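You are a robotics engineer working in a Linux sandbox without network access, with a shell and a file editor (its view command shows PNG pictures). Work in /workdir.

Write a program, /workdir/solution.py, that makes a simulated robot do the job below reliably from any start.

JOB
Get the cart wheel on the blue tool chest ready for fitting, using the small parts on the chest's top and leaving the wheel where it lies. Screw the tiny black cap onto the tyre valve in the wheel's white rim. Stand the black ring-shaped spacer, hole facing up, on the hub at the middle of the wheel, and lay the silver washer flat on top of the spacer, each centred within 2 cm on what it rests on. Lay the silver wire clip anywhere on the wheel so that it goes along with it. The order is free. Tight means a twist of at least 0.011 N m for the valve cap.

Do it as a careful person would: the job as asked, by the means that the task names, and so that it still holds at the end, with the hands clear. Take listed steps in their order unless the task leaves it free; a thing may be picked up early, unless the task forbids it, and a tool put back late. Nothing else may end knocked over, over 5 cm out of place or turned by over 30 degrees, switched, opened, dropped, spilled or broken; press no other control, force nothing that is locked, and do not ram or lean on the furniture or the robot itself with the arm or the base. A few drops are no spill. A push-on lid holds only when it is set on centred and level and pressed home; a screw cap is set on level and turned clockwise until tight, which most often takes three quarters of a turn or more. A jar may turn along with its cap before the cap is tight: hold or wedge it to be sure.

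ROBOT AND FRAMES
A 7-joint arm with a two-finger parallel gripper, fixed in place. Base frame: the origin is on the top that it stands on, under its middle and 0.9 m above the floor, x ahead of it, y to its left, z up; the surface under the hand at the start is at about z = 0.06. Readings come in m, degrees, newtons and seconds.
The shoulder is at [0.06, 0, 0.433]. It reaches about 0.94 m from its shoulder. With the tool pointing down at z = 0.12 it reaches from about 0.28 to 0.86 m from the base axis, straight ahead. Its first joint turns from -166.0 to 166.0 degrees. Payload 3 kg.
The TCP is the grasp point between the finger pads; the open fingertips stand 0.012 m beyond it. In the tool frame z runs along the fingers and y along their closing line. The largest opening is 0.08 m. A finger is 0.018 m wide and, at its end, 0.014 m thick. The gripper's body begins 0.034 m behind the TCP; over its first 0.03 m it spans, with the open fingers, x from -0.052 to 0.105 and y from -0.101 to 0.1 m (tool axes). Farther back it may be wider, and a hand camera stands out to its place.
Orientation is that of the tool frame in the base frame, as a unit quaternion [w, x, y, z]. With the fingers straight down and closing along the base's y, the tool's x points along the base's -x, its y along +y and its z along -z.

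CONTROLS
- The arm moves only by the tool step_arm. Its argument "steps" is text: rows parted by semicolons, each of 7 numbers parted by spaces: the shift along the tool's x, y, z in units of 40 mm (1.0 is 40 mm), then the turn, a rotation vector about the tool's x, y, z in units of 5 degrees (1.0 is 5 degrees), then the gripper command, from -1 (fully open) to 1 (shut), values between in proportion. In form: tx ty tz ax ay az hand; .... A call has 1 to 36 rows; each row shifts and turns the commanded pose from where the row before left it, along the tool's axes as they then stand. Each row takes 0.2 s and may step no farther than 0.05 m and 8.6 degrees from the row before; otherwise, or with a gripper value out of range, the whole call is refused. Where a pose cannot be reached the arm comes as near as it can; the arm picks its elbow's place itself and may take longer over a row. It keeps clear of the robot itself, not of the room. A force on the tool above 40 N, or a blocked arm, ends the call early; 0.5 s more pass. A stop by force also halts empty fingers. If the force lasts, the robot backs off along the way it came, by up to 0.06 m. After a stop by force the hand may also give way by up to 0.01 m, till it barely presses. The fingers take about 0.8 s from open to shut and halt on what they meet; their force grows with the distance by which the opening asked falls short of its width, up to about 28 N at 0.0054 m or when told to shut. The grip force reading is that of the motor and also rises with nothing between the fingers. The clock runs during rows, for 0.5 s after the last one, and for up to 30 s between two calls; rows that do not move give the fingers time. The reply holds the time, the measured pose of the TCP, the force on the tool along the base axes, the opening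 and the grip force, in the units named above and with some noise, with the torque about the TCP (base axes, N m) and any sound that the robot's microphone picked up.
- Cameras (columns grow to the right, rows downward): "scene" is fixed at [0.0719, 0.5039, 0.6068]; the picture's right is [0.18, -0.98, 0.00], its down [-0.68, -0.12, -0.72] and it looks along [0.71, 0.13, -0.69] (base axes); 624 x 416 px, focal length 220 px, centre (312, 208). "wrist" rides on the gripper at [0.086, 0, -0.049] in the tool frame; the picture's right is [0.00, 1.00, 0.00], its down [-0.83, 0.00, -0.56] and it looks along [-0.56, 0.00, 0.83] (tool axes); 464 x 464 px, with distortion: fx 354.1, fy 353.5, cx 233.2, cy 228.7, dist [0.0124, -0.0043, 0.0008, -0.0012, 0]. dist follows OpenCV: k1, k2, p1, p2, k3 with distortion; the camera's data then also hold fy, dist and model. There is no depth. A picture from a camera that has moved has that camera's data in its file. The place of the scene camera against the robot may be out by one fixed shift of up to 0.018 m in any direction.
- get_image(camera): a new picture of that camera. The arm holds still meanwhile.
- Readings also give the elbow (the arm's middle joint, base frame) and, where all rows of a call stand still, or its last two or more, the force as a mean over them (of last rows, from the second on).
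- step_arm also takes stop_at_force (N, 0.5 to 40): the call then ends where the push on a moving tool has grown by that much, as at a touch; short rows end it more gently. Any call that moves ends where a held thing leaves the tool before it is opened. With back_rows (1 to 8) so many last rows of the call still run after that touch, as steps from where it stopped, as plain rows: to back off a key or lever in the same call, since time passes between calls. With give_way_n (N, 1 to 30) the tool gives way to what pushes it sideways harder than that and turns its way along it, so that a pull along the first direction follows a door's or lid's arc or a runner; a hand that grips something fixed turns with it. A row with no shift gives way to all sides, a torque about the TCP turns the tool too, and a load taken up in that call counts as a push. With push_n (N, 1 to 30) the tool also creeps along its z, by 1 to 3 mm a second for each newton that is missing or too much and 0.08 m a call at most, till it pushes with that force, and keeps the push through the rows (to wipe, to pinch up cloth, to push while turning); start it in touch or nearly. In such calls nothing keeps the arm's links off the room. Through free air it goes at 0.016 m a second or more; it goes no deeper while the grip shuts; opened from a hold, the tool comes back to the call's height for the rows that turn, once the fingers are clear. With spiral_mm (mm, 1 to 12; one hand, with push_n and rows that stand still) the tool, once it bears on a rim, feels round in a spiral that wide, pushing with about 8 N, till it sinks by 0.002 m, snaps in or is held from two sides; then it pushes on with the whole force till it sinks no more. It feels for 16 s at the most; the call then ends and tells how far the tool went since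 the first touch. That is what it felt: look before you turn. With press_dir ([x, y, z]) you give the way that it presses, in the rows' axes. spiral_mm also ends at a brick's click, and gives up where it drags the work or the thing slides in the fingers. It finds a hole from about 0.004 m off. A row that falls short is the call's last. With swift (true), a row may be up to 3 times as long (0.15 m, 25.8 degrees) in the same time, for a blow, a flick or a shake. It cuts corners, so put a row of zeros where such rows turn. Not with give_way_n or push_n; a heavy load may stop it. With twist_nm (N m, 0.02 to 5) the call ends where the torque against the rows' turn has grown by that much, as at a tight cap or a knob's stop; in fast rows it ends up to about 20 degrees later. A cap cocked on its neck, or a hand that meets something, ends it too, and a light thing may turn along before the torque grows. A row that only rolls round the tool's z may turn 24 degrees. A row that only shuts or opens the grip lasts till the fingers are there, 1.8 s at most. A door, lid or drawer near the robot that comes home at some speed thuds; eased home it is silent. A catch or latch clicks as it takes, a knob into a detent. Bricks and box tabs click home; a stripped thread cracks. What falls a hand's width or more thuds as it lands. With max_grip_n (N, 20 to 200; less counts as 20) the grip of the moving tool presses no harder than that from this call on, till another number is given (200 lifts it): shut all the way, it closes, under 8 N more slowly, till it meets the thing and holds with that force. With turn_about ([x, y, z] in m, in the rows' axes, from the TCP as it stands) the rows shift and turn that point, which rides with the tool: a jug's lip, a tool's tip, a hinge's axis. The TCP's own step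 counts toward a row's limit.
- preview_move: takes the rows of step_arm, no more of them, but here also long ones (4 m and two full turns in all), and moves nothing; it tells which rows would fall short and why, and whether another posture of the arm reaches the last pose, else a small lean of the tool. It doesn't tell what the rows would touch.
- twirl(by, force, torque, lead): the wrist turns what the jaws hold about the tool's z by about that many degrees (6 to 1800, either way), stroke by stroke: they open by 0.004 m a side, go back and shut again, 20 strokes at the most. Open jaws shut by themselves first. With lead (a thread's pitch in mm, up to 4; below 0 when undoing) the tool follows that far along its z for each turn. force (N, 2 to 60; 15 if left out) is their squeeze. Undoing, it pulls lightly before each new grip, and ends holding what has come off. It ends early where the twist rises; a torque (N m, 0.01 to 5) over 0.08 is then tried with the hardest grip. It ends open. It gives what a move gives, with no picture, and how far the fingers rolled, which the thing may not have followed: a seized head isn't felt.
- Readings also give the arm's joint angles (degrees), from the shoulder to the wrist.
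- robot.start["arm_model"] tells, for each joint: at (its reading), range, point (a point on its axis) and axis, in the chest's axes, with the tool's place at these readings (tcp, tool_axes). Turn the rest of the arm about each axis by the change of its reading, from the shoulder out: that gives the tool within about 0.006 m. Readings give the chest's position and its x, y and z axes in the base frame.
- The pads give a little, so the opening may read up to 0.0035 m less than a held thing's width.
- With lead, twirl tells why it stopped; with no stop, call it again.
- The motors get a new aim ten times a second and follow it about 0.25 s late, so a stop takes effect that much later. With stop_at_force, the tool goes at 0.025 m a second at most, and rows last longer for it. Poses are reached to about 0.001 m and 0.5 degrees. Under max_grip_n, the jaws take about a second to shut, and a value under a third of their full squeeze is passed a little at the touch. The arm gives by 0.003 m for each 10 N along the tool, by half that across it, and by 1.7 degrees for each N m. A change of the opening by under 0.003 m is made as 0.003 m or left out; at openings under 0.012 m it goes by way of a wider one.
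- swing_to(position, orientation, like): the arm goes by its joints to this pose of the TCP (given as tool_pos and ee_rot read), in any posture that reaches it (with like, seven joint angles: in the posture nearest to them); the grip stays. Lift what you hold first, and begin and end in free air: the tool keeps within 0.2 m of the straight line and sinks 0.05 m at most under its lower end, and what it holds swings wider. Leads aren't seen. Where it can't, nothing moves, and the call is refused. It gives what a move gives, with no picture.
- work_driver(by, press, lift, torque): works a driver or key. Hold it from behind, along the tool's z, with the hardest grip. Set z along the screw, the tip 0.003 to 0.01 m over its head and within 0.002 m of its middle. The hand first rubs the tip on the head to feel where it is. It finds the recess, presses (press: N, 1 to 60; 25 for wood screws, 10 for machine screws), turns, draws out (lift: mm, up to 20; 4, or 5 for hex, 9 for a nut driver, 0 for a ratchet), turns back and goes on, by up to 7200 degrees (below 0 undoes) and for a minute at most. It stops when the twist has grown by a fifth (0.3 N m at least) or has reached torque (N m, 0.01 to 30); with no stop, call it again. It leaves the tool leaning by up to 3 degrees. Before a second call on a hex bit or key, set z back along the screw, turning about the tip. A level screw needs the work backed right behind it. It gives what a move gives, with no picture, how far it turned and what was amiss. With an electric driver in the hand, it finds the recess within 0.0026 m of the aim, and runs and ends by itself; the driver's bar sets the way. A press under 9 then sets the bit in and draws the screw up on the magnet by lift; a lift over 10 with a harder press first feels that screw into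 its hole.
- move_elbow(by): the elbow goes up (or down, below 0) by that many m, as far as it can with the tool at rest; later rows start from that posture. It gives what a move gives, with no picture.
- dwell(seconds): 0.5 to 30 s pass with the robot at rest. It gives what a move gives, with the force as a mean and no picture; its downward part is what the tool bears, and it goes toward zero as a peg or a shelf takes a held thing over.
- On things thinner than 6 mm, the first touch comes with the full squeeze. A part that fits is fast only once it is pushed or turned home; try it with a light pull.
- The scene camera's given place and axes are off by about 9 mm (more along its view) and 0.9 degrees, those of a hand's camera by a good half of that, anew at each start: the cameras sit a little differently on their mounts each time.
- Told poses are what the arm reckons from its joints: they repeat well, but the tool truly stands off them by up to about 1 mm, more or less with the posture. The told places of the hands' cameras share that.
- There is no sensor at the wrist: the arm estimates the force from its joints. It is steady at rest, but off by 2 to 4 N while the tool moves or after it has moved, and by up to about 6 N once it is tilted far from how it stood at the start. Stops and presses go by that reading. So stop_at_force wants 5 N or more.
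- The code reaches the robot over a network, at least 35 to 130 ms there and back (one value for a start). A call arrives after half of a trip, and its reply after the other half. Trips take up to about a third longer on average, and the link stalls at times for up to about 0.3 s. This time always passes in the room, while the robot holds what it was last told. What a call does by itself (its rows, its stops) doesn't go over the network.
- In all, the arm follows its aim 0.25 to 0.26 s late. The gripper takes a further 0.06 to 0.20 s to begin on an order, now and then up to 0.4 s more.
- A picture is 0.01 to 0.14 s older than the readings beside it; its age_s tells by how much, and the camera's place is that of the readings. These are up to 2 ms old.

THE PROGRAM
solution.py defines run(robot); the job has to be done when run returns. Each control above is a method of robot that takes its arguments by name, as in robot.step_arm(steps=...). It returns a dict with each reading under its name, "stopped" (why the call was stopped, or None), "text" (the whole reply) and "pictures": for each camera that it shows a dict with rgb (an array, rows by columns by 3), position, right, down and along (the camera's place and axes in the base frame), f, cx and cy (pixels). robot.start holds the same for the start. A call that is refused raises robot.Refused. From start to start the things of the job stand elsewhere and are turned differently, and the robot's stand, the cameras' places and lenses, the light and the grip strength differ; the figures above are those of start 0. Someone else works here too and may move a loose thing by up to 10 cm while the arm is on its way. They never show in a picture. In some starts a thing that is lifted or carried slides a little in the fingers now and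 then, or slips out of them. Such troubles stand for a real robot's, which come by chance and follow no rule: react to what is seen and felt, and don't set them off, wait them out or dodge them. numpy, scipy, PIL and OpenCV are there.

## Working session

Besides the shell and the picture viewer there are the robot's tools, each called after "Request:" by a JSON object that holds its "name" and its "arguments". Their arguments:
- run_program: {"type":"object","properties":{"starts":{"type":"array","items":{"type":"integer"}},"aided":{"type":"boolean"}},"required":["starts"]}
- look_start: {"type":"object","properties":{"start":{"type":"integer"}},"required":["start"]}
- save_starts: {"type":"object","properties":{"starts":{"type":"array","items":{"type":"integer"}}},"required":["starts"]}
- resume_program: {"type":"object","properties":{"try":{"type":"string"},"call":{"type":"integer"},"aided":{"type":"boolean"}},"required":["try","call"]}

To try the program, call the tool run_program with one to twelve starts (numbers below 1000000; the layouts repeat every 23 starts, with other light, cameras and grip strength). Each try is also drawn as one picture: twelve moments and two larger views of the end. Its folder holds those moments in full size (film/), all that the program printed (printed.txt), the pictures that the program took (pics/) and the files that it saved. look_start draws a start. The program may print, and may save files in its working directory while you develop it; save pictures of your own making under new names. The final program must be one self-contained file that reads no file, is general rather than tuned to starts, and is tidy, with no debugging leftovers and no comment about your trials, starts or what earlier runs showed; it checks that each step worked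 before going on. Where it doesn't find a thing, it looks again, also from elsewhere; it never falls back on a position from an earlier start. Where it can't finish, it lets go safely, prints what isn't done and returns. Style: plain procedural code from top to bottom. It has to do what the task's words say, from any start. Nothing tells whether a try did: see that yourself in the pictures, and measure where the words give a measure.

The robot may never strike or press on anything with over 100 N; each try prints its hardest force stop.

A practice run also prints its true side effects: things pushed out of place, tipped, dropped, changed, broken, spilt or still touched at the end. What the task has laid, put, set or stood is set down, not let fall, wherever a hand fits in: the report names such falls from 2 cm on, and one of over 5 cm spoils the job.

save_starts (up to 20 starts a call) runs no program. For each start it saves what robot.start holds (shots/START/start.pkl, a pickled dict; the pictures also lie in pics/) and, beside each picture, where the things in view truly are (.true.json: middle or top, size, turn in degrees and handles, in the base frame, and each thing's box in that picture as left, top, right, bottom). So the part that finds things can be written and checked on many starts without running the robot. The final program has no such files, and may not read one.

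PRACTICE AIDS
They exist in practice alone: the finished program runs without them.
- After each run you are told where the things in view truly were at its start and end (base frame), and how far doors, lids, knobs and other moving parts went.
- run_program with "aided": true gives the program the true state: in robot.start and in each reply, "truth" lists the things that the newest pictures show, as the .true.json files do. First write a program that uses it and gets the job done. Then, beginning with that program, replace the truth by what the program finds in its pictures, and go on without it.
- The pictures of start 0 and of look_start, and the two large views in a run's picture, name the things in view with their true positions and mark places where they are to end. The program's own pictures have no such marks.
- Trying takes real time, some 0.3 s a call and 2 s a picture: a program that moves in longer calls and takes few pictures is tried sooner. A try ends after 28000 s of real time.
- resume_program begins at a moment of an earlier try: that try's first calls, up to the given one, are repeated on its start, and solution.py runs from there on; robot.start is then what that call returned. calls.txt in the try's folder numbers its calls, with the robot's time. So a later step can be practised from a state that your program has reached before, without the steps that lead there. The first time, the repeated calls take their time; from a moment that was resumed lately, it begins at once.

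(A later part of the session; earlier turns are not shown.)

```bash
cd /workdir && cat dev/p1_core.py dev/p2_wheel.py
```

```text
"""Get the cart wheel ready for fitting: valve cap, spacer, washer and wire clip.

Lengths are in metres and angles in degrees, in the base frame. A pose of the hand is
[x, y, z, yaw, tilt]: yaw is the heading that the hand camera looks toward, and tilt leans the
fingers toward that heading. The dict `s` holds all that is known during a run. A part is a dict
with its kind, the point on the ground under its middle (pos), the way it rests (stance) and the
heading of its length (angle).
"""
import contextlib
import functools
import itertools

import cv2
import numpy as np
from scipy.ndimage import gaussian_filter1d, maximum_filter1d
from scipy.optimize import least_squares
from scipy.spatial.transform import Rotation

# The robot.
SHOULDER = np.array([0.06, 0.0, 0.433])
ARM_LENGTH = 0.7194                     # shoulder to wrist centre, stretched
WRIST_BACK, WRIST_ASIDE = 0.207, 0.088  # wrist centre, from the TCP
WRIST_R = 0.066
TURNS = (-110, 205)                     # yaws that the last joint allows, from the arm's heading
LEAN_OUT = ((0.3, 0.8), (7, 54))        # distances, and how far the fingers can lean outward there
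TIP, PAD = 0.0125, 0.009                # fingertips beyond the TCP; half a finger's width
FINGER = ((TIP, 0.0, 0.014), (-0.010, 0.0, 0.016), (-0.034, 0.012, 0.040))   # z, inner y, outer y
CAMERA_AT = np.array([0.086, 0.0, -0.049])
CAMERA_ALONG = np.array([-0.562, 0.0, 0.827])

# The chest and the wheel; heights are above the chest's top.
NOMINAL_TOP = 0.06
MAT_HALF, LIP_W, LIP_H = np.array([0.332, 0.221]), 0.008, 0.010
CLEAR_H = 0.15                          # with the TCP this high the hand clears everything
HOVER = 0.10                            # height of the last look before a grasp
TYRE_R, TYRE_H, CREST_R = 0.166, 0.085, 0.12
RIM_R, RIM_H = 0.0823, 0.0732
HUB_R, HUB_H, BORE_R = 0.0163, 0.082, 0.0087
VALVE_OFFSET, VALVE_H, VALVE_R = 0.052, 0.0725, 0.006
WHEEL_SHAPE = 0.001 * np.array([        # radius and height, from the hub over the dish to the tread
    (16.3, 82), (16.4, 47), (75, 47), (78, 72), (90, 76.8), (100, 81.7), (110, 85), (135, 85),
    (141, 81.5), (151, 74), (159, 68), (166, 55), (166.1, 0)]).T

# The small parts.
RADIUS = {'cap': 0.00475, 'spacer': 0.012, 'washer': 0.015, 'clip': 0.0065}   # clip: half its waist
HEIGHT = {'cap': 0.012, 'spacer': 0.022, 'washer': 0.002, 'clip': 0.0026}
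FLAT = ('washer', 'clip')               # these are silver; the others are black
HOLE_R = 0.0084                         # of the spacer and of the washer
CLIP_WIRE = 0.001 * np.array([          # from the middle of its waist
    (-21.3, -5.3), (17.0, -5.1), (23.4, -3.1), (26.2, 2.4), (23.3, 7.9), (16.7, 7.9), (9.4, -0.2),
    (7.5, -0.2), (5.0, 2.8), (-1.8, 5.3), (-12.0, 4.4), (-19.8, 9.2)])

# Tilts to try for a grasp, and the room to ask for: play at each finger, margin round the hand, and what that costs.
TILTS = (*range(-48, -30, 6), *range(-30, 33, 2))
ROOMS = ((0.006, 0.007, 0), (0.005, 0.004, 10), (0.003, 0.002, 25), (0.0025, 0.0, 60))
# The hand's tilts at the grip and at the release that tip a part over; the last two only lay a standing one down.
SWINGS = ((-48, 28), (30, -48), (-42, 28), (28, -42), (-36, 28), (28, -36), (-26, 26), (26, -26))
# The camera's turn and tilt for looking the chest over, and the places to look at in the chest's axes.
SURVEYS = (((180, -25), [(0.12, -0.1), (0.24, -0.1), (0.24, 0.1), (0.12, 0.1)]),
           ((90, -5), [(x, y) for y in (-0.12, 0.12) for x in (0.24, 0.08, -0.08, -0.24)]),
           ((0, -5), [(x, y) for y in (0.12, -0.12) for x in (-0.24, -0.08, 0.08, 0.24)]),
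           ((-90, -5), [(x, y) for y in (-0.12, 0.12) for x in (0.24, 0.08, -0.08, -0.24)]))

UP = np.array([0.0, 0.0, 1.0])
RISE = np.array([0.0, 0.0, 1.0, 0.0, 0.0])


class Failed(Exception):
    """A step could not be carried out."""


class Lost(Failed):
    """A part is out of sight or out of reach, so that trying again is of little use."""


# ---------------------------------------------------------------- moving

def heading(angle):
    return np.array([np.cos(np.radians(angle)), np.sin(np.radians(angle)), 0.0])


def bearing(vector):
    return np.degrees(np.arctan2(vector[1], vector[0]))


def azimuth(point):
    return bearing(point[:2] - SHOULDER[:2])


def gap(a, b):
    """Level distance between points."""
    return np.linalg.norm(a[..., :2] - b[..., :2], axis=-1)


def at_height(point, z):
    """A point or a pose, moved to this height."""
    return np.r_[point[:2], z, point[3:]]


def attitude(yaw, tilt):
    """The tool's axes, as columns."""
    (cy, ct), (sy, st) = np.cos(np.radians([yaw, tilt])), np.sin(np.radians([yaw, tilt]))
    return np.array([[-cy * ct, -sy, cy * st], [-sy * ct, cy, sy * st], [-st, 0.0, -ct]])


def on_hand(pose, points):
    """Where points that are given in the tool's axes lie at this pose."""
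    return pose[:3] + points @ attitude(*pose[3:]).T


def pose_for(tool_point, point, yaw, tilt):
    """The pose that brings a point of the tool to a point in the room."""
    return np.r_[point - attitude(yaw, tilt) @ tool_point, yaw, tilt]


def tool_frame(s):
    w, x, y, z = s['reading']['ee_rot']
    return np.array(s['reading']['tool_pos']), Rotation.from_quat([x, y, z, w]).as_matrix()


def hand_pose(s):
    """The present pose, its yaw unwrapped the way that the last joint is wound."""
    pos, axes = tool_frame(s)
    wound = azimuth(pos) - s['reading']['joint angles'][6]
    yaw = wound + (bearing(axes[:, 1]) - 90.0 - wound + 180.0) % 360.0 - 180.0
    return np.r_[pos, yaw, np.degrees(np.arctan2(axes[:, 2] @ heading(yaw), -axes[2, 2]))]


def command(s, name, **arguments):
    s['reading'] = getattr(s['robot'], name)(**arguments)
    return s['reading']


def send_rows(s, rows, **options):
    hand = np.clip(1.0 - s['opening'] / 0.04, -1.0, 1.0)
    steps = '; '.join(' '.join('%.5f' % v for v in [*row, hand]) for row in rows)
    return command(s, 'step_arm', steps=steps, **options)


def move(s, *poses, step=0.04, **options):
    """Go through these poses in straight lines. Returns why the move was stopped, or None."""
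    pos, axes = s['aim'] or tool_frame(s)
    last, rows = np.r_[pos, hand_pose(s)[3:]], []
    for pose in poses:
        count = np.ceil(max(np.linalg.norm((pose - last)[:3]) / step, np.linalg.norm((pose - last)[3:]) / 7.5, 1))
        for last in np.linspace(last, pose, int(count) + 1)[1:]:
            after = attitude(*last[3:])
            turn = Rotation.from_matrix(axes.T @ after).as_rotvec(degrees=True)
            rows.append([*(axes.T @ (last[:3] - pos) / 0.04), *(turn / 5.0)])
            pos, axes = last[:3], after
    for first in range(0, len(rows), 36):
        reading = send_rows(s, rows[first:first + 36], **options)
        stopped = reading['stopped'] or next((key for key in reading if key.startswith('out of reach')), None)
        if stopped:
            s['aim'] = None
            return stopped
    # The rows add up on the commanded pose, which is tracked and kept near the measured one.
    reached, reached_axes = tool_frame(s)
    lag = Rotation.from_matrix(axes.T @ reached_axes).as_rotvec()
    s['aim'] = (pos + 0.3 * (reached - pos), axes @ Rotation.from_rotvec(0.3 * lag).as_matrix())
    return None


def go(s, *poses, **options):
    """A move that has to arrive."""
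    stopped = move(s, *poses, **options)
    if stopped:
        raise Failed('a move was ' + stopped.split(';')[0])


def set_opening(s, opening, **options):
    s['opening'] = opening
    send_rows(s, [[0.0] * 6], **options)


def wrist_centre(pose):
    along = attitude(*pose[3:])[:, 2]
    back = pose[:3] - WRIST_BACK * along - SHOULDER
    aside = back - (back @ along) * along
    return SHOULDER + back - WRIST_ASIDE * aside / np.linalg.norm(aside)


def reach_left(pose):
    """How much farther the arm could stretch with the hand in this pose."""
    return ARM_LENGTH - np.linalg.norm(wrist_centre(pose) - SHOULDER)


def within_reach(pose, spare):
    """The pose, drawn toward the robot till the arm has this much reach to spare."""
    for _ in range(60):
        if reach_left(pose) < spare:
            pose = pose - 0.005 * np.r_[heading(azimuth(pose)), 0.0, 0.0]
    return pose


def straighten(s):
    """Swing the arm into its plain posture, the elbow in the upright plane through shoulder and hand."""
    here = hand_pose(s)
    move(s, at_height(here, max(here[2], s['top'] + CLEAR_H + 0.06)))
    if hand_pose(s)[2] < s['top'] + CLEAR_H:
        raise Failed('the hand is stuck')
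    away = azimuth(here)
    turn = np.clip(here[3] - away, -90, 180)
    x, y, z, w = Rotation.from_matrix(attitude(away + turn, 0.0)).as_quat()
    command(s, 'swing_to', position=list(at_height(SHOULDER + 0.55 * heading(away), s['top'] + 0.24)),
            orientation=[w, x, y, z], like=[away, 14, 0, 117, 0, 49, -turn])
    s['aim'] = None


def travel(s, pose):
    """Go to a pose through free air: up, across and down, turning well within reach."""
    if gap(hand_pose(s), pose) < 0.015 and np.linalg.norm((pose - hand_pose(s))[3:]) < 6:
        return go(s, pose)
    if abs(s['reading']['joint angles'][2]) > 35:
        straighten(s)
    start, end = (at_height(p, max(p[2], s['top'] + CLEAR_H)) for p in (hand_pose(s), pose))
    count = int(np.linalg.norm((end - start)[3:]) / 21) + 2
    return go(s, start, *(within_reach(p, 0.01) for p in np.linspace(start, end, count)[1:-1]), end, pose)


# ---------------------------------------------------------------- cameras

def make_view(picture, mount=np.zeros(6)):
    """A picture freed of lens distortion; 'tone' is its log brightness, NaN where nothing is seen."""
    lens = np.array([[picture['f'], 0.0, picture['cx']],
                     [0.0, picture.get('fy', picture['f']), picture['cy']], [0.0, 0.0, 1.0]])
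    maps = cv2.initUndistortRectifyMap(lens, np.array(picture.get('dist', np.zeros(5)), float), None, lens,
                                       picture['rgb'].shape[1::-1], cv2.CV_32FC1)
    rgb = cv2.remap(picture['rgb'], *maps, cv2.INTER_CUBIC, borderMode=cv2.BORDER_REPLICATE).astype(np.float32)
    view = {'rgb': rgb, 'tone': np.log(cv2.GaussianBlur(rgb.mean(axis=2), (0, 0), 0.7) + 10), 'lens': lens,
            'told_origin': np.array(picture['position'], float),
            'told_axes': np.column_stack([picture[k] for k in ('right', 'down', 'along')])}
    return remount(view, mount)


def remount(view, mount):
    """The view with the camera's mounting error (a shift and a turn) applied."""
    return dict(view, origin=view['told_origin'] + view['told_axes'] @ mount[:3],
                axes=view['told_axes'] @ Rotation.from_rotvec(mount[3:]).as_matrix())


def blank(view, points):
    """The view without the convex solid that these points span."""
    ahead = points[(points - view['origin']) @ view['axes'][:, 2] > 0.015]
    if len(ahead) < 3:
        return view
    outline = cv2.convexHull(project(view, ahead).round().astype(np.int32))
    return dict(view, tone=cv2.fillConvexPoly(view['tone'].copy(), outline, np.nan))


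def look(s):
    """A view from the hand camera, without the fingers."""
    view = make_view(s['robot'].get_image(camera='wrist')['pictures']['wrist'], s['mount'])
    half = s['reading']['gripper_width'] / 2
    for side in (-1, 1):
        for ends in zip(FINGER, FINGER[1:]):
            corners = [(x, side * (half + y), z + 0.0015) for z, inner, outer in ends
                       for y in (inner - 0.001, outer + 0.002) for x in (-0.012, 0.012)]
            view = blank(view, on_hand(hand_pose(s), np.array(corners)))
    return view


def look_at(s, point, turn, tilt, distance):
    """A view of a point; `turn` is the yaw counted from the heading of the arm."""
    pose = pose_for(CAMERA_AT + distance * CAMERA_ALONG, point, azimuth(point) + turn, tilt)
    travel(s, within_reach(pose, 0.015))
    return look(s)


def project(view, points):
    rays = (points - view['origin']).astype(np.float32) @ (view['axes'] @ view['lens'].T).astype(np.float32)
    return rays[..., :2] / np.maximum(rays[..., 2:], 1e-4)


def on_level(view, pixels, z):
    """Where the rays through these pixels meet the level plane at height z."""
    rays = np.column_stack([pixels, np.ones(len(pixels))]) @ (view['axes'] @ np.linalg.inv(view['lens'])).T
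    return view['origin'] + rays * ((z - view['origin'][2]) / rays[:, 2])[:, None]


def sample(image, pixels):
    """The image's values at these pixels, NaN outside it."""
    table = np.clip(pixels, -9, 9999).astype(np.float32).reshape(-1, pixels.shape[-2], 2)
    return cv2.remap(image, table, None, cv2.INTER_LINEAR, borderValue=np.nan).reshape(pixels.shape[:-1])


def tone_at(view, points):
    return sample(view['tone'], project(view, points))


def level_grid(centre, half, cell):
    ticks = cell * np.arange(-round(half / cell), round(half / cell) + 1)
    x, y = np.meshgrid(centre[0] + ticks, centre[1] + ticks)
    return np.stack([x, y, np.full_like(x, centre[2])], axis=-1)


def arc(radius, z, angles):
    angles = np.radians(angles)
    return np.column_stack([radius * np.cos(angles), radius * np.sin(angles), z + 0 * angles])


def ring(centre, radius, count):
    return centre + arc(radius, 0.0, np.arange(count) * 360 / count)


def circle_edge(view, centre, radius, sign, span, count):
    """Pixels of the edge found within `span` pixels of a level circle's image.

    sign is 1 where the picture gets brighter outward and -1 where it gets darker.
    """
    guess = project(view, ring(centre, radius, count))
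    normal = (np.roll(guess, -1, axis=0) - np.roll(guess, 1, axis=0))[:, ::-1] * [1, -1]
    normal /= np.linalg.norm(normal, axis=1, keepdims=True) + 1e-9
    normal *= np.sign(np.sum((guess - guess.mean(axis=0)) * normal))
    offsets = np.arange(-span - 2, span + 2.1, 0.25)
    profile = np.exp(sample(view['tone'], guess[:, None] + offsets[:, None] * normal[:, None]))
    slope = np.nan_to_num(4 * sign * gaussian_filter1d(profile, 2, axis=1, order=1, mode='nearest')[:, 8:-8])
    best = np.clip(slope.argmax(axis=1), 1, slope.shape[1] - 2)
    before, peak, after = (slope[np.arange(count), best + k] for k in (-1, 0, 1))
    fine = 0.125 * (after - before) / np.maximum(2 * peak - before - after, 1e-6)
    found = guess + (offsets[8:-8][best] + np.clip(fine, -0.25, 0.25))[:, None] * normal
    return found[(peak >= np.maximum(before, after)) & (before * after > 0) & (peak > max(1.5, np.median(peak) / 4))]


def fit_circle(view, centre, radius, sign, spans, count=96):
    """Fit a level circle to an edge; returns its centre and the share of its edge that fits."""
    for span in spans:
        edge = circle_edge(view, centre, radius, sign, span, count)
        if len(edge) < count / 4:
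            return centre, 0.0
        points = on_level(view, edge, centre[2])[:, :2]
        fit = least_squares(lambda c: np.linalg.norm(points - c[:2], axis=1) - c[2], [*centre[:2], radius],
                            loss='cauchy', f_scale=0.0002 * span, x_scale=0.001)
        centre, radius = at_height(fit.x, centre[2]), fit.x[2]
    return centre, np.sum(np.abs(fit.fun) < 0.001) / count


def contrasts(view, pattern, places, softness):
    """How well each pair of a pattern holds at these places, from -1 to 1.

    A pattern is two arrays of points: those of the first should look lighter than their partners.
    """
    light, dark = (tone_at(view, places + points) for points in pattern)
    return np.nan_to_num(np.tanh((light - dark) / softness))


def best_shift(view, pattern, centre, half, cell, softness=0.25):
    """Slide a pattern over a level square; returns the best place and its score."""
    places = level_grid(centre, half, cell).reshape(-1, 1, 3)
    score = contrasts(view, pattern, places, softness).mean(axis=1)
    weight = np.clip(score - score.max() + 0.04 * abs(score.max()) + 1e-6, 0.0, None)
    weight *= np.linalg.norm(places[:, 0] - places[score.argmax(), 0], axis=1) < 3.1 * cell
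    return at_height(weight @ places[:, 0] / weight.sum(), centre[2]), float(score.max())

# ---------------------------------------------------------------- the wheel

def rim_candidates(view, top):
    """Places within reach where a white disc lies in a black ring: (contrast, centre), best first."""
    cell = 0.004
    grid = level_grid([0.2, 0.0, top + RIM_H + 0.005], 0.8, cell)
    image = cv2.GaussianBlur(tone_at(view, grid), (5, 5), 1.2)
    steps = []
    for angle in range(0, 360, 22):
        shifted = [np.roll(image, -np.round(r / cell * heading(angle)[1::-1]).astype(int), (0, 1))
                   for r in (0.035, 0.066, 0.100, 0.125)]
        steps.append((shifted[0] + shifted[1]) / 2 - np.maximum(shifted[2], shifted[3]))
    steps = np.sort(np.nan_to_num(steps), axis=0)
    score = cv2.GaussianBlur(steps[2:9].mean(axis=0), (0, 0), 1.0)
    distance = gap(grid, SHOULDER)
    peaks = (score == cv2.dilate(score, np.ones((31, 31), np.uint8))) & (score > 0.25)
    peaks &= (distance > 0.25) & (distance < 0.75)
    found = [(float(c), at_height(p, top + RIM_H)) for c, p in zip(score[peaks], grid[peaks])]
    return sorted(found, key=lambda item: -item[0])


def fit_rim(view, guess):
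    """The rim's centre in a view that shows most of it, or None."""
    near = [c for _, c in rim_candidates(view, guess[2] - RIM_H) if gap(c, guess) < 0.2]
    if not near:
        return None
    edge = (ring(np.zeros(3), RIM_R - 0.005, 48), ring(np.zeros(3), RIM_R + 0.005, 48))
    centre = best_shift(view, edge, near[0], 0.04, 0.003)[0]
    centre, share = fit_circle(view, centre, RIM_R, -1, (16, 8, 4))
    return centre if share > 0.5 else None


def find_wheel(s):
    """Bring the hand camera over the wheel and return the rim's centre and that view."""
    views = [make_view(picture) for picture in s['robot'].start['pictures'].values()]
    s['scene'] = make_view(s['robot'].start['pictures']['scene'])
    post = at_height(hand_pose(s)[:3], 0.42)
    tried = []
    for turn in (0, -60, 60, 120, 180, None):
        found = [item for view in views for item in rim_candidates(view, NOMINAL_TOP)]
        found = [item for item in found if all(gap(item[1], place) > 0.08 for place in tried)]
        for contrast, place in sorted(found, key=lambda item: -item[0])[:2]:
            if contrast < 0.7 and turn is not None:
                break
            tried.append(place)
            for _ in range(2):
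                view = look_at(s, place, 0, -25, 0.27)
                centre = fit_rim(view, place)
                if centre is None:
                    break
                if gap(centre, place) < 0.06:
                    return centre, view
                place = centre
        if turn is not None:
            travel(s, np.r_[post, azimuth(post) + turn, 5])
            s['scene'] = make_view(s['robot'].get_image(camera='scene')['pictures']['scene'])
            views += [s['scene'], look(s)]
    raise Failed('the wheel was not found')


def adjust_mount(views, centre):
    """Solve for the camera's mounting error and the rim's centre from several views of the wheel."""
    unknown = np.r_[np.zeros(6), centre]
    circles = ((RIM_R, 0.0, -1, 120), (BORE_R, HUB_H - RIM_H, 1, 36))
    for span in (30, 12, 5, 3):
        edges = [(view, radius, rise, circle_edge(remount(view, unknown[:6]), unknown[6:] + rise * UP,
                                                  radius, sign, span, count))
                 for view in views for radius, rise, sign, count in circles[:1 if span > 12 else 2]]

        def misfit(u):
            return np.concatenate([u[:6] * [0.05, 0.05, 0.05, 0.02, 0.02, 0.02]] + [
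                np.linalg.norm(on_level(remount(view, u[:6]), edge, u[8] + rise)[:, :2] - u[6:8], axis=1) - radius
                for view, radius, rise, edge in edges if len(edge)])
        fit = least_squares(misfit, unknown, loss='cauchy', f_scale=0.0001 * span, x_scale=0.001)
        unknown = fit.x
    return unknown[:6], unknown[6:], np.sum(np.abs(fit.fun) < 0.0007) / (156 * len(views))


def valve_bearing(views, wheel):
    """The direction from the hub to the valve's black stem, and how clearly it stands out."""
    angles = np.arange(0, 360, 0.25)
    darkness = []
    for view in views:
        feet = ring(wheel, VALVE_OFFSET, len(angles))
        aside = np.cross(feet - view['origin'], UP)
        aside /= np.linalg.norm(aside, axis=1, keepdims=True)
        stem = feet[:, None] + np.array([0.056, 0.058, 0.060, 0.062])[:, None] * UP
        levels = [tone_at(view, stem + offset * aside[:, None]).mean(axis=1)
                  for offset in (-0.0060, -0.0028, 0.0, 0.0028, 0.0060)]
        contrast = np.minimum(levels[0], levels[4]) - np.max(levels[1:4], axis=0)
        darkness.append(np.nan_to_num(contrast).clip(0))
    score = gaussian_filter1d(np.mean(darkness, axis=0), 4, mode='wrap')
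    return angles[score.argmax()], score.max()


def valve_tip(s):
    return s['wheel'] + VALVE_OFFSET * heading(s['valve_angle']) + VALVE_H * UP


def measure_wheel(s):
    """Find the wheel and its valve, and calibrate the hand camera on it."""
    for _ in range(3):
        centre, view = find_wheel(s)
        views = [look_at(s, centre, *pose) for pose in ((0, -34, 0.22), (-60, 0, 0.19), (0, 0, 0.18),
                                                        (90, 0, 0.19), (180, 0, 0.18), (180, -15, 0.25))]
        mount, centre, share = adjust_mount(views, centre)
        wheel = centre - RIM_H * UP
        angle, contrast = valve_bearing([remount(view, mount) for view in views], wheel)
        if share > 0.6 and contrast > 0.3:
            s.update(mount=mount, wheel=wheel, top=wheel[2], valve_angle=angle)
            return [remount(view, mount) for view in views]
    raise Failed('the wheel could not be measured')


# ---------------------------------------------------------------- the chest

def blue_ridges(view, grid, cell):
    """How much bluer than its surroundings each point of the grid is."""
    blue = np.log((view['rgb'][..., 2] + 12) / (view['rgb'][..., 0] + 12))
    image = sample(cv2.GaussianBlur(blue, (0, 0), 0.8), project(view, grid))
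    seen = np.isfinite(tone_at(view, grid))
    size = 2 * int(0.02 / cell) + 1
    ridge = cv2.morphologyEx(np.where(seen, image, 9.0), cv2.MORPH_TOPHAT, np.ones((size, size), np.uint8))
    return np.clip(ridge - 0.08, 0.0, 0.3) * seen, seen


def lip_points(chest, count=160):
    """Points along the middle of the chest's lip; chest is (x, y, heading)."""
    along = np.linspace(-1, 1, count // 4)
    one = np.ones_like(along)
    square = np.vstack([np.c_[along, one], np.c_[along, -one], np.c_[one, along], np.c_[-one, along]])
    axes = np.array([heading(chest[2]), heading(chest[2] + 90)])[:, :2]
    return chest[:2] + square * (MAT_HALF + LIP_W / 2) @ axes


def on_chest(chest, points):
    """Points in the chest's own axes."""
    axes = np.array([heading(chest[2]), heading(chest[2] + 90)])[:, :2]
    return (np.asarray(points)[..., :2] - chest[:2]) @ axes.T


def inside_lip(chest, points):
    """How far inside the lip the points lie."""
    return np.min(MAT_HALF - np.abs(on_chest(chest, points)), axis=-1)


def fit_chest(s, views, guess=None):
    """Fit the rectangle of the blue lip around the wheel; returns (x, y, heading) and its support."""
    cell, half = (0.005 if guess is None else 0.002), 0.75
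    grid = level_grid(s['wheel'] + 0.7 * LIP_H * UP, half, cell)
    maps = [blue_ridges(view, grid, cell) for view in views]
    ridge = sum(m[0] for m in maps) / np.maximum(sum(m[1].astype(np.float32) for m in maps), 1)
    if guess is None:
        stages = [(0.012, (0.27, 0.15), 0.01, 90, 3), (0.006, (0.02, 0.02), 0.004, 3, 1)]
        guess = np.r_[s['wheel'][:2], 0.0]
    else:
        stages = [(0.006, (0.048, 0.048), 0.006, 4, 1), (0.003, (0.006, 0.006), 0.001, 1, 0.2)]
    for blur, spans, step, swing, swing_step in stages:
        smooth = cv2.GaussianBlur(ridge, (0, 0), blur / cell)
        shifts = np.stack(np.meshgrid(*[np.arange(-d, d + step / 2, step) for d in spans]), -1).reshape(-1, 2)
        options = []
        for angle in guess[2] + np.arange(-swing, swing + swing_step / 2, swing_step):
            centres = guess[:2] + shifts @ np.array([heading(angle), heading(angle + 90)])[:, :2]
            points = centres[:, None] + lip_points(np.array([0.0, 0.0, angle]))
            support = np.nan_to_num(sample(smooth, (points - grid[0, 0, :2]) / cell)).mean(axis=1)
            options.append((support.max(), np.r_[centres[support.argmax()], angle]))
        support, guess = max(options, key=lambda option: option[0])
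    if on_chest(guess, s['wheel'])[0] > 0:
        guess[2] += 180.0
    return guess, support
```

```bash
cd /workdir && cat dev/p3_parts.py
```

```text
# ---------------------------------------------------------------- upright parts on the mat

SPOT = {'cap': (13, 2, 8), 'spacer': (27, 5, 6), 'washer': (9, 8, 4), 'clip': (5, 8, 3)}   # cells, cells, count
SEARCH = {'cap': 0.012, 'spacer': 0.024, 'washer': 0.018, 'clip': 0.03}     # from a spot to a part's middle
LEAST_SCORE = {'cap': 0.52, 'spacer': 0.55, 'washer': 0.6, 'clip': 0.5}


def clip_wire(angle, flip, count=40):
    """Points along the clip's wire and the level normals there."""
    lengths = np.r_[0, np.cumsum(np.linalg.norm(np.diff(CLIP_WIRE, axis=0), axis=1))]
    along = np.linspace(0.001, lengths[-1] - 0.001, count)
    wire = np.column_stack([np.interp(along, lengths, CLIP_WIRE[:, k]) for k in (0, 1)]) * [1, flip]
    wire = wire @ np.array([heading(angle), heading(angle + 90)])
    normal = np.cross(np.gradient(wire, axis=0), UP)
    return wire, normal / np.linalg.norm(normal, axis=1, keepdims=True)


def outline(part):
    """Level discs that cover a part: their centres and their radius."""
    if part['kind'] == 'clip':
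        return part['pos'] + clip_wire(part['angle'], part['flip'], 20)[0], 0.002
    return part['pos'][None], np.hypot(RADIUS[part['kind']], HEIGHT[part['kind']] / 2 * (part['stance'] == 'lying'))


def stature(part):
    return 2 * RADIUS[part['kind']] if part['stance'] == 'lying' else HEIGHT[part['kind']]


def middle(part):
    return part['pos'] + stature(part) / 2 * UP


def part_pattern(view, part, blur):
    """Light and dark points on either side of a part's edges, `blur` metres from them."""
    kind = part['kind']
    radius, height = RADIUS[kind], HEIGHT[kind]
    sight = view['origin'] - part['pos']
    around = np.arange(0, 360, 15)
    hole = (arc(HOLE_R + blur, height, around), arc(HOLE_R - blur, height, around))
    if kind == 'clip':
        wire, normal = clip_wire(part['angle'], part['flip'])
        wire = wire + height / 2 * UP
        pairs = [(wire, wire + side * (height / 2 + 1.3 * blur) * normal) for side in (-1, 1)]
    elif kind == 'washer':
        pairs = [hole, (arc(radius - blur, height, around), arc(radius + blur, height / 2, around))]
    else:
        # A black cylinder: its side is darker than both its top and the ground.
        near, far = bearing(sight) + np.linspace(-70, 70, 9), bearing(sight) + np.linspace(90, 270, 6)
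        levels, flanks = np.repeat(np.linspace(0.05, 0.7, 5) * height, 2), bearing(sight) + np.tile([-90, 90], 5)
        flat = radius if kind == 'spacer' else radius - 0.00075
        pairs = [(arc(flat - blur, height, near), arc(radius + blur, height - 2 * (radius - flat), near))]
        if kind == 'spacer':
            pairs += [hole, (arc(radius + 0.008, 0.0, near), arc(HOLE_R - 1.5 * blur, height, near + 180))]
        else:
            pairs += [(arc(flat - blur, height, far), arc(flat + blur, height, far))]
        if kind == 'cap' or np.hypot(*sight[:2]) > 0.3 * sight[2]:
            pairs += [(arc(radius + blur, levels, flanks), arc(radius - blur, levels, flanks)),
                      (arc(radius + 1.3 * blur, 0.0, near), arc(radius - 1.3 * blur, 0.0, near))]
    return tuple(np.vstack(points) for points in zip(*pairs))


def match_part(view, kind, place, half):
    """The best fit of a kind of part within `half` metres of a place on a level surface."""
    pixel = np.linalg.norm(view['origin'] - place) / view['lens'][0, 0]
    blur = max(1.6 * pixel, 0.0007)
    soft = dict(view, tone=cv2.GaussianBlur(view['tone'], (0, 0), max(0.0008 / pixel, 0.3)))
    part = {'kind': kind, 'pos': place, 'stance': 'upright', 'angle': 0.0, 'flip': 1}
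    stages = [(soft, max(blur, 0.0015), half, 0.0015, range(0, 360, 9)),
              (view, blur, 0.0024, 0.0006, range(-6, 7, 3)), (view, blur, 0.0008, 0.0002, range(-2, 3))]
    for seen, offset, span, cell, turns in stages:
        trials = [part]
        if kind == 'clip':
            flips = (-1, 1) if seen is soft else (part['flip'],)
            trials = [dict(part, angle=part['angle'] + turn, flip=flip) for turn in turns for flip in flips]
        fits = [best_shift(seen, part_pattern(view, trial, offset), part['pos'], span, cell, 0.6) for trial in trials]
        best = np.argmax([score for _, score in fits])
        part = dict(trials[best], pos=fits[best][0])
    held = np.sort(contrasts(view, part_pattern(view, part, blur), part['pos'], 0.25))
    score = held[:len(held) // 2].mean() if kind in FLAT else held.mean()
    if kind == 'cap':
        eye, turns = bearing(view['origin'] - place), np.linspace(-165, 165, 12)
        ground = arc(0.01, HEIGHT[kind] * (abs(turns) > 90), eye + turns)
        side = arc(RADIUS[kind], HEIGHT[kind] / 2, eye + turns / 4)
        score = min(score, np.percentile(contrasts(view, (ground, side), part['pos'], 0.15), 30))
    return dict(part, score=float(score), seen='from afar')


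def peaks_on(grid, strength, least):
    """The places on a grid where a strength peaks above this least value, the strongest first."""
    peaks = (strength == cv2.dilate(strength, np.ones((15, 15), np.uint8))) & (strength > least)
    return grid[peaks][np.argsort(-strength[peaks])]


def spots(view, grid, kind):
    """The places on a level grid where something as small and as light or dark as this part shows."""
    width, spread, count = SPOT[kind]
    tone = tone_at(view, grid)
    seen = np.isfinite(tone)
    image = np.where(seen, tone if kind in FLAT else -tone, 9.0)
    excess = cv2.morphologyEx(image, cv2.MORPH_TOPHAT, np.ones((width, width), np.uint8))
    strength = cv2.GaussianBlur(np.clip(excess - 0.1, 0.0, 0.5) * seen, (0, 0), spread)
    return peaks_on(grid, strength, 0.015)[:count]


def without_wheel(s, view):
    tyre = ((0.0, 0.135), (0.025, 0.168), (0.07, 0.168), (TYRE_H, 0.14))
    return blank(view, np.vstack([ring(s['wheel'] + z * UP, radius, 72) for z, radius in tyre]))


def without_parts(view, parts):
    for part in parts:
        centres, radius = outline(part)
        view = blank(view, np.vstack([ring(centre + z * UP, radius + 0.002, 16)
                                      for centre in centres for z in (0.0, stature(part))]))
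    return view


def on_wheel(s, point):
    return point[2] > s['top'] + LIP_H


def mat_only(s, view):
    """The view with nothing left in it but the mat and what lies on it, and a grid over the mat."""
    view = without_wheel(s, view)
    rows, columns = np.indices(view['tone'].shape)
    for z in (0.0, LIP_H):
        ground = on_level(view, np.column_stack([columns.ravel(), rows.ravel()]), s['top'] + z)
        view['tone'] = np.where(inside_lip(s['chest'], ground).reshape(rows.shape) > 0.002, view['tone'], np.nan)
    return view, level_grid(at_height(s['chest'], s['top']), 0.41, 0.0015)


def parts_on_mat(s, view, kinds):
    """The parts of these kinds that a view shows upright on the chest's mat."""
    view, grid = mat_only(s, view)
    found = {}
    for kind in (k for k in ('washer', 'spacer', 'clip', 'cap') if k in kinds):
        for place in spots(view, grid, kind):
            part = match_part(view, kind, place, SEARCH[kind])
            if part['score'] > found.get(kind, {'score': LEAST_SCORE[kind]})['score']:
                found[kind] = part
            if part['score'] > 0.9:
                break
        if kind in found:
            view = without_parts(view, [found[kind]])
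    return found


# ---------------------------------------------------------------- parts that lie anyhow

def visible_edges(part, eye):
    """Points on the edges that a part shows to an eye, from its pos, and short stretches along them."""
    kind, centre = part['kind'], stature(part) / 2 * UP
    if kind == 'clip':
        wire, normal = clip_wire(part['angle'], part['flip'], 30)
        aside = normal * HEIGHT[kind] / 2
        return centre + np.vstack([wire - aside, wire + aside]), np.cross(np.vstack([aside, aside]), UP)
    sight = eye - part['pos'] - centre
    axis = heading(part['angle']) if part['stance'] == 'lying' else UP
    end = axis * HEIGHT[kind] / 2 * (1 if axis @ sight > 0 else -1)
    side = np.cross(axis, sight) / (np.linalg.norm(np.cross(axis, sight)) + 1e-9)
    turns = np.radians(np.arange(7.5, 360, 15))[:, None]
    spokes = np.cos(turns) * side + np.sin(turns) * np.cross(side, axis)
    chords = np.cross(spokes, axis) * np.radians(15)
    edges = [(end + RADIUS[kind] * spokes, RADIUS[kind] * chords)]
    if kind != 'cap' and abs(axis @ sight) > 0.3 * np.linalg.norm(sight):
        edges.append((end + HOLE_R * spokes, HOLE_R * chords))
    facing = spokes @ sight > RADIUS[kind]
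    if kind != 'washer' and facing.any():
        edges.append((RADIUS[kind] * spokes[facing] - end, RADIUS[kind] * chords[facing]))
        steps = np.linspace(-5 / 6, 5 / 6, 6)[:, None] * end
        edges += [(steps + way * RADIUS[kind] * side, np.tile(end / 3, (6, 1))) for way in (-1, 1)]
        if part['stance'] == 'lying':
            # The shine on its back runs along it.
            edges += [(steps + RADIUS[kind] * spoke, np.tile(end / 18, (6, 1))) for spoke in spokes[facing][1::2]]
    points, stretches = (np.vstack(column) for column in zip(*edges))
    return centre + points, stretches


def grain(view):
    """The sharp edges in a view, as vectors at twice their angle, near 1 in length where they are clear."""
    level = np.sqrt(np.exp(view['tone']))
    slopes = np.dstack([cv2.Sobel(level, cv2.CV_32F, 0, 1), cv2.Sobel(level, cv2.CV_32F, 1, 0)])
    seen = np.isfinite(slopes).all(axis=2)
    slopes = np.nan_to_num(slopes)
    down, right = np.moveaxis(slopes - cv2.GaussianBlur(slopes, (0, 0), 3), 2, 0) * seen
    power = down ** 2 + right ** 2
    noise = 3 * np.median(power[seen]) if seen.any() else 1.0
    scale = power + noise + 0.1 * cv2.GaussianBlur(power, (0, 0), 6) + 1e-6
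    return np.dstack([down ** 2 - right ** 2, -2 * down * right]) / scale[..., None]


def alignment(view, field, part, places):
    """How well a view's edges follow those of a part at these places, and the share of them that is in sight."""
    points, stretches = visible_edges(part, view['origin'])
    runs = (project(view, part['pos'] + points + stretches) - project(view, part['pos'] + points)) @ [1, 1j]
    length = np.abs(runs) + 1e-6
    wanted = runs ** 2 / length / length.sum()
    pixels = project(view, places[:, None] + points)
    seen = cv2.remap(field, pixels, None, cv2.INTER_LINEAR)
    return (seen[..., 0] @ wanted.real + seen[..., 1] @ wanted.imag,
            np.isfinite(sample(view['tone'], pixels)) @ length / length.sum())


def stances(kind, place):
    """The ways that a part can rest at a place, the upright one first."""
    part = {'kind': kind, 'pos': place, 'stance': 'upright', 'angle': 0.0, 'flip': 1}
    if kind == 'clip':
        return [dict(part, angle=angle, flip=flip) for angle in range(0, 360, 10) for flip in (-1, 1)]
    return [part] + [dict(part, stance='lying', angle=angle) for angle in range(0, 180, 15) if kind != 'washer']


def match_edges(views, trials, half):
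    """The one of these trial parts that best fits the edges in the views, moved by up to `half` metres."""
    fields = [grain(view) for view in views]
    pixels = [np.linalg.norm(view['origin'] - trials[0]['pos']) / view['lens'][0, 0] for view in views]
    for blur, span, cell, turn, keep in ((0.001, half, 0.0015, 5, 3), (0.0005, 0.0015, 0.0005, 2, 1),
                                         (0.0003, 0.0005, 0.00025, 0, 1)):
        soft = [cv2.GaussianBlur(field, (0, 0), max(blur / pixel, 0.5)) for field, pixel in zip(fields, pixels)]
        fits = []
        for trial in trials:
            places = level_grid(trial['pos'], span, cell).reshape(-1, 3)
            total, sight = np.sum([alignment(view, field, trial, places) for view, field in zip(views, soft)], axis=0)
            score = total / np.maximum(sight, 1.5)
            fits.append(dict(trial, pos=places[score.argmax()], score=float(score.max())))
        fits = sorted(fits, key=lambda fit: -fit['score'])[:keep]
        trials = [dict(fit, angle=fit['angle'] + k * turn) for fit in fits for k in (-1, 0, 1)]
    return fits[0]


def hollow_on_top(views, cap):
    """Whether the middle of a standing cap's top is darker than its edge."""
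    pattern = [ring(HEIGHT['cap'] * UP, radius, 16) for radius in (0.004, 0.0015)]
    held = np.concatenate([contrasts(view, pattern, cap['pos'], 0.3) for view in views])
    return held.sum() > 0.65 * np.count_nonzero(held)


def oddities(s, view, kind):
    """The places where a view shows something on the mat that is not one of the other parts."""
    view, grid = mat_only(s, view)
    field = cv2.GaussianBlur(grain(without_parts(view, s['parts'].values())), (0, 0), 1.5)
    edges = np.nan_to_num(sample(np.linalg.norm(field, axis=2), project(view, grid + HEIGHT[kind] / 2 * UP)))
    strength = cv2.GaussianBlur(edges, (0, 0), SPOT[kind][1] + 1)
    return peaks_on(grid, strength, 0.2)[:3]


def changes(s):
    """The places on the wheel that look different now from when a step was last found done."""
    grid = level_grid(s['wheel'], 0.16, 0.001)
    grid[..., 2] += np.interp(gap(grid, s['wheel']), *WHEEL_SHAPE)
    kernel, total, count = np.ones((3, 3), np.uint8), 0.0, 0.0
    for views in zip(s['before'], s['views']):
        before, now = (tone_at(view, grid + 0.003 * UP) for view in views)
        seen = cv2.erode(np.isfinite(before + now).astype(np.float32), kernel)
        before, now = np.nan_to_num(before), np.nan_to_num(now)
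        now = now - cv2.GaussianBlur((now - before) * seen, (0, 0), 12) / (cv2.GaussianBlur(seen, (0, 0), 12) + 1e-6)
        change = np.maximum(now - cv2.dilate(before, kernel), cv2.erode(before, kernel) - now)
        total, count = total + np.clip(change - 0.03, 0.0, 0.2) * seen, count + seen
    strength = cv2.GaussianBlur(total / np.maximum(count, 1.0) * (grid[..., 2] > s['top']), (0, 0), 5)
    print('changes', [(p - s['wheel'], strength[(grid == p).all(axis=2)]) for p in peaks_on(grid, strength, 0.002)[:4]])  # DEBUG
    return peaks_on(grid, strength, 0.008)[:2]


def brass_shows(s, views):
    """Whether the valve's tip is yellower than the rim, as it is without its cap."""
    excess = []
    for view in views:
        yellow = np.log((view['rgb'][..., 0] + 20) / (view['rgb'][..., 2] + 20))
        side = bearing(view['origin'] - valve_tip(s)) + np.tile([-40, 0, 40], 3)
        tip = valve_tip(s) + arc(0.0037, np.repeat([-0.0045, -0.003, -0.0015], 3), side)
        rim = ring(s['wheel'] + 0.045 * UP, 0.04, 24)
        excess.append(np.mean(sample(yellow, project(view, tip))) - np.median(sample(yellow, project(view, rim))))
    return not np.nanmedian(excess) < 0.3
```

```bash
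cd /workdir && cat dev/p4_plan.py
```

```text
# ---------------------------------------------------------------- room for the hand

@functools.lru_cache(maxsize=64)
def hand_points(opening):
    """Points on and between the fingers, and on the gripper's body, its camera and the wrist, in the tool's axes."""
    fingers = [(x, side * y, z) for side in (-1, 1) for z, inner, outer in FINGER for x in np.linspace(-PAD, PAD, 5)
               for y in np.linspace((opening / 2 + inner) * (z < TIP), opening / 2 + outer, 8 if z == TIP else 4)]
    palm = itertools.product(np.linspace(-0.032, 0.032, 5), np.linspace(-0.102, 0.102, 15), (-0.034, -0.064))
    spine = [(x, y, z) for y in np.linspace(-0.03, 0.03, 5) for x, z in (
        (-0.052, -0.085), (-0.052, -0.064), (-0.052, -0.044), (-0.042, -0.044), (0.046, -0.05), (0.06, -0.05),
        (0.075, -0.034), (0.09, -0.045), (0.105, -0.056), (0.105, -0.08))]
    return np.array(fingers), np.vstack([list(palm), spine, ring(-0.1 * UP, 0.055, 12), ring(-0.16 * UP, 0.115, 24)])


def skyline(s, points, margin, kind):
    """The height of whatever stands within a margin of these points, the part of this kind apart."""
    radial = gap(points, s['wheel'])
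    heights = [s['top'] + np.interp(radial + aside, *WHEEL_SHAPE) - abs(aside) for aside in (-margin, 0.0, margin)]
    heights.append(s['top'] + LIP_H * (inside_lip(s['chest'], points) < margin))
    posts = [(valve_tip(s)[None], VALVE_R, valve_tip(s)[2] + 0.008 * s['capped'] * (kind != 'cap'))]
    posts += [(*outline(part), part['pos'][2] + stature(part)) for part in s['parts'].values() if part['kind'] != kind]
    for centres, radius, top in posts:
        heights.append(np.where(gap(points[:, None], centres).min(axis=1) < radius + margin, top, -np.inf))
    return np.max(heights, axis=0)


def lift_needed(s, pose, points, margin, kind):
    """How much higher the hand has to be for these points of it to clear what stands around."""
    points = on_hand(pose, points)
    return np.max(skyline(s, points, margin, kind) - points[:, 2])


def fits(s, pose, opening, margin, kind):
    """Whether the hand can come down to this pose from above."""
    turn = pose[3] - azimuth(pose)
    if not TURNS[0] <= turn <= TURNS[1] or pose[4] * heading(turn)[0] > np.interp(gap(pose, SHOULDER), *LEAN_OUT):
        return False
    if min(reach_left(pose), reach_left(pose + HOVER * RISE)) < 0.002 + margin / 2:
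        return False
    wrist = wrist_centre(pose) - s['wheel']
    if np.hypot(np.hypot(*wrist[:2]) - WHEEL_SHAPE[0], wrist[2] - WHEEL_SHAPE[1]).min() < WRIST_R + 2 * margin:
        return False
    if any(np.all(np.abs(pose - blocked) < [0.004, 0.004, 0.004, 8, 3]) for blocked in s['blocked']):
        return False
    fingers, body = hand_points(opening)
    return (lift_needed(s, pose, fingers, margin, kind) < 0.0005
            and lift_needed(s, pose, body, margin, kind) < -0.004)


def yaws_along(angle, place):
    """The yaws within the last joint's range that point along a line, either way."""
    return [yaw for yaw in angle % 180 + np.arange(-360, 361, 180) if TURNS[0] <= yaw - azimuth(place) <= TURNS[1]]


def grip_point(part, tilt, lift):
    """Where a part's middle is, in the tool's axes, with the pads centred on it and their lowest corner this high."""
    axes = attitude(0.0, tilt)
    pad = np.array(list(itertools.product(np.linspace(-PAD, PAD, 19), [0.0], np.linspace(-0.01, TIP, 24)))) @ axes.T
    foot = pad[:, 2].min() - lift
    touch = stature(part) / 2 + 0.001 if part['stance'] == 'lying' else stature(part)
    return axes.T @ at_height(pad[pad[:, 2] - foot < max(touch, lift + 0.001)].mean(axis=0), foot + stature(part) / 2)


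def plan_grasp(s, part, liked_turn=180):
    """The most upright grasp that reaches a part and leaves room round the hand, or None."""
    kind, away = part['kind'], azimuth(part['pos'])
    across, along = 2 * RADIUS[kind], 0.049 if kind == 'clip' else HEIGHT[kind]
    round_about = away + np.arange(TURNS[0], TURNS[1], 10)
    ways = [(yaw, across, 0) for yaw in round_about]
    if kind == 'clip' or part['stance'] == 'lying':
        ways = [(yaw, width, cost) for turn, width, cost in ((0, across, 0), (90, along, 30))
                for yaw in yaws_along(part['angle'] + turn, part['pos'])]
        ways += [(yaw, abs(heading(yaw - part['angle'])[:2]) @ [across, along], 60) for yaw in round_about]
    lifts = [0.0] if kind in FLAT or part['stance'] == 'lying' else [0.002, 0.45 * HEIGHT[kind]]
    most = 0.012 if (kind, part['stance']) == ('spacer', 'lying') else 0.008
    options = itertools.product(ways, TILTS, lifts, (0.0, -0.005, 0.005, -most, most), ROOMS)

    def cost(option):
        (yaw, _, way_cost), tilt, lift, shift, (_, _, room_cost) = option
        return abs(tilt) + 0.03 * abs(yaw - away - liked_turn) + way_cost + 1000 * lift + 8e5 * shift ** 2 + room_cost
    points = {(tilt, lift): grip_point(part, tilt, lift) for tilt in TILTS for lift in lifts}
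    for (yaw, width, _), tilt, lift, shift, (play, margin, _) in sorted(options, key=cost):
        point = points[tilt, lift] + shift * attitude(0.0, tilt)[0]
        pose = pose_for(point, middle(part), yaw, tilt)
        if fits(s, pose, width + 2 * play, margin, kind):
            return {'part': part, 'pose': pose, 'point': point, 'width': width, 'opening': width + 2 * play,
                    'grounded': lift == 0.0, 'swing': 0}
    return None


def turning_grasps(s, part, margin=0.003):
    """Slanting grasps, each with the swing of the hand that then tips the part over by a quarter turn.

    The angle of a cap that the hand has laid on its side points to its closed end, which has to go up.
    """
    kind, lying = part['kind'], part['stance'] == 'lying'
    yaws = yaws_along(part['angle'], part['pos']) if lying else azimuth(part['pos']) + np.arange(-100, 201, 15)
    depth, width = (0.004 if kind == 'spacer' else 0.0012), 2 * RADIUS[kind]
    for tilt, end in SWINGS[:-2] if lying else SWINGS:
        sine, cosine = np.sin(np.radians(tilt)), np.cos(np.radians(tilt))
        aside = np.sign(sine) * max(PAD - (stature(part) / 2 - depth * cosine) / abs(sine), 0.0)
        point = np.array([aside, 0.0, TIP - depth])
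        for yaw in yaws:
            pose = pose_for(point, middle(part), yaw, tilt)
            wrong_way = part.get('laid') and end * heading(yaw) @ heading(part['angle']) < 0
            if not wrong_way and fits(s, pose, width + 0.01, margin, kind):
                yield {'part': part, 'pose': pose, 'point': point, 'width': width, 'opening': width + 0.01,
                       'grounded': aside != 0.0, 'swing': end - tilt}
                break


def free_place(s, grasp):
    """A clear place on the mat for a held part: how it will rest there, and the hand's pose that sets it down.

    A part that has yet to be tipped over gets a place and a heading that allow it. None if there is no place.
    """
    part, (yaw, tilt), swing = grasp['part'], grasp['pose'][3:], grasp['swing']
    if swing:
        laid = part['stance'] == 'inverted'
        part = dict(part, stance='lying' if laid else 'upright', laid=laid, angle=yaw + 180 * (swing < 0))
    places = level_grid(at_height(s['chest'], s['top']), 0.4, 0.02).reshape(-1, 3)
    places = places[(gap(places, SHOULDER) > 0.36) & (gap(places, SHOULDER) < 0.78)]
    for room in (0.06, 0.04, 0.025):
        clear = places[skyline(s, places, room, part['kind']) < s['top'] + 0.001]
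        for turn, place in sorted(itertools.product(range(-300, 301, 20), clear),
                                  key=lambda option: abs(option[0]) + 1000 * gap(option[1], part['pos'])):
            moved = dict(part, pos=place, angle=part['angle'] + turn)
            pose = pose_for(grasp['point'], middle(moved), yaw + turn, tilt + swing)
            if fits(s, pose + 0.004 * RISE, grasp['opening'], room / 6, part['kind']) and (
                    part['stance'] == 'upright' or any(turning_grasps(s, moved, room / 5))):
                return moved, pose
    return None


# ---------------------------------------------------------------- handling

def holding(s):
    if not s['held']:
        return False
    return 2 * RADIUS[s['held']['part']['kind']] - 0.006 < s['reading']['gripper_width'] < s['held']['width'] + 0.002


def check_hold(s):
    if not holding(s):
        raise Failed('it is not in the fingers')


def grip(s, grasp):
    """Come down round a part and close the fingers on it."""
    pose, flat = grasp['pose'], grasp['part']['kind'] in FLAT
    s['opening'], grasp['part']['seen'] = grasp['opening'], None
    travel(s, pose + HOVER * RISE)
    goal = pose + 0.003 * grasp['grounded'] * RISE
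    if all(move(s, goal, step=0.005, stop_at_force=8) and hand_pose(s)[2] > goal[2] + 0.002 for _ in range(2)):
        s['blocked'].append(pose)
        raise Failed('the hand met something on its way down')
    if grasp['grounded']:
        # The fingertips are on the ground once the hand stands still and stays behind its aim.
        for depth in (0.0, 0.0015, 0.003, 0.0045):
            before = hand_pose(s)[2] - pose[2]
            go(s, pose - depth * RISE, step=0.002)
            above = hand_pose(s)[2] - pose[2]
            print('feel', depth, round(above, 4), s['reading']['ft_force'][2])  # DEBUG
            if above + depth > 0.0012 and before - above < 0.0007:
                break
        go(s, pose + above * RISE)
    set_opening(s, 0.0, max_grip_n=200 if flat else 20)
    s['held'] = grasp
    note(s, 'gripped')  # DEBUG
    check_hold(s)
    if not flat:
        set_opening(s, 0.0, max_grip_n=200)


def carry(s, pose):
    """Take the held part to just above a pose, going no higher than the things on the way ask for."""
    grasp, start = s['held'], hand_pose(s)
    part = grasp['part']
    centres, radius = outline(part)
    load = np.vstack([ring(centre + z * UP, radius, 8) for centre in centres for z in (0.0, stature(part))])
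    points = np.vstack([*hand_points(grasp['width']), (load - grasp['pose'][:3]) @ attitude(*grasp['pose'][3:])])
    count = int(max(gap(start, pose) / 0.03, np.linalg.norm((pose - start)[3:]) / 7) + 1)
    way = np.array([within_reach(p, 0.002) for p in np.linspace(start, pose, 3 * count + 1)])
    heights = maximum_filter1d([p[2] + lift_needed(s, p, points, 0.008, part['kind']) + 0.008 for p in way], 5)
    for i, j in itertools.combinations(range(len(way)), 2):
        heights[i:j + 1] = np.maximum(heights[i:j + 1], np.linspace(heights[i], heights[j], j - i + 1))
    way[:, 2] = heights
    go(s, *way[::3], step=0.045)
    check_hold(s)


def lower(s, pose, beyond):
    """Go down to where the held part should touch, gently at the end."""
    stopped = hand_pose(s)[2] > pose[2] + 0.007 and move(s, pose + 0.004 * RISE, step=0.005, stop_at_force=7)
    stopped = stopped or move(s, pose - beyond * RISE, step=0.0015, stop_at_force=5)
    note(s, 'touch %.4f' % (hand_pose(s)[2] - pose[2]))  # DEBUG
    check_hold(s)
    if not stopped or hand_pose(s)[2] > pose[2] + 0.012:
        raise Failed('it did not come to rest where it should')


def back_off(s):
    """Raise the hand clear of what it has just touched."""
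    pose = within_reach(hand_pose(s) + 0.03 * RISE, 0.001)
    if all(move(s, pose, step=0.01) for _ in range(3)):
        raise Failed('the hand is stuck')


def let_go(s):
    set_opening(s, s['reading']['gripper_width'] + 0.009)
    s['held'] = None
    back_off(s)


def set_aside(s, moved, pose):
    """Set the held part down on the mat, as free_place has planned it."""
    carry(s, pose)
    lower(s, pose, 0.006)
    let_go(s)
    s['parts'][moved['kind']] = dict(moved, seen=None)


def free_hand(s):
    """After a failure: set down what the hand still holds, and bring it into free air."""
    s['aim'] = None
    place = holding(s) and free_place(s, dict(s['held'], swing=0))
    if place:
        with contextlib.suppress(Failed):
            set_aside(s, *place)
    if holding(s):
        move(s, at_height(hand_pose(s), s['top']), step=0.005, stop_at_force=6)
    with contextlib.suppress(Failed):
        let_go(s)
    straighten(s)
```

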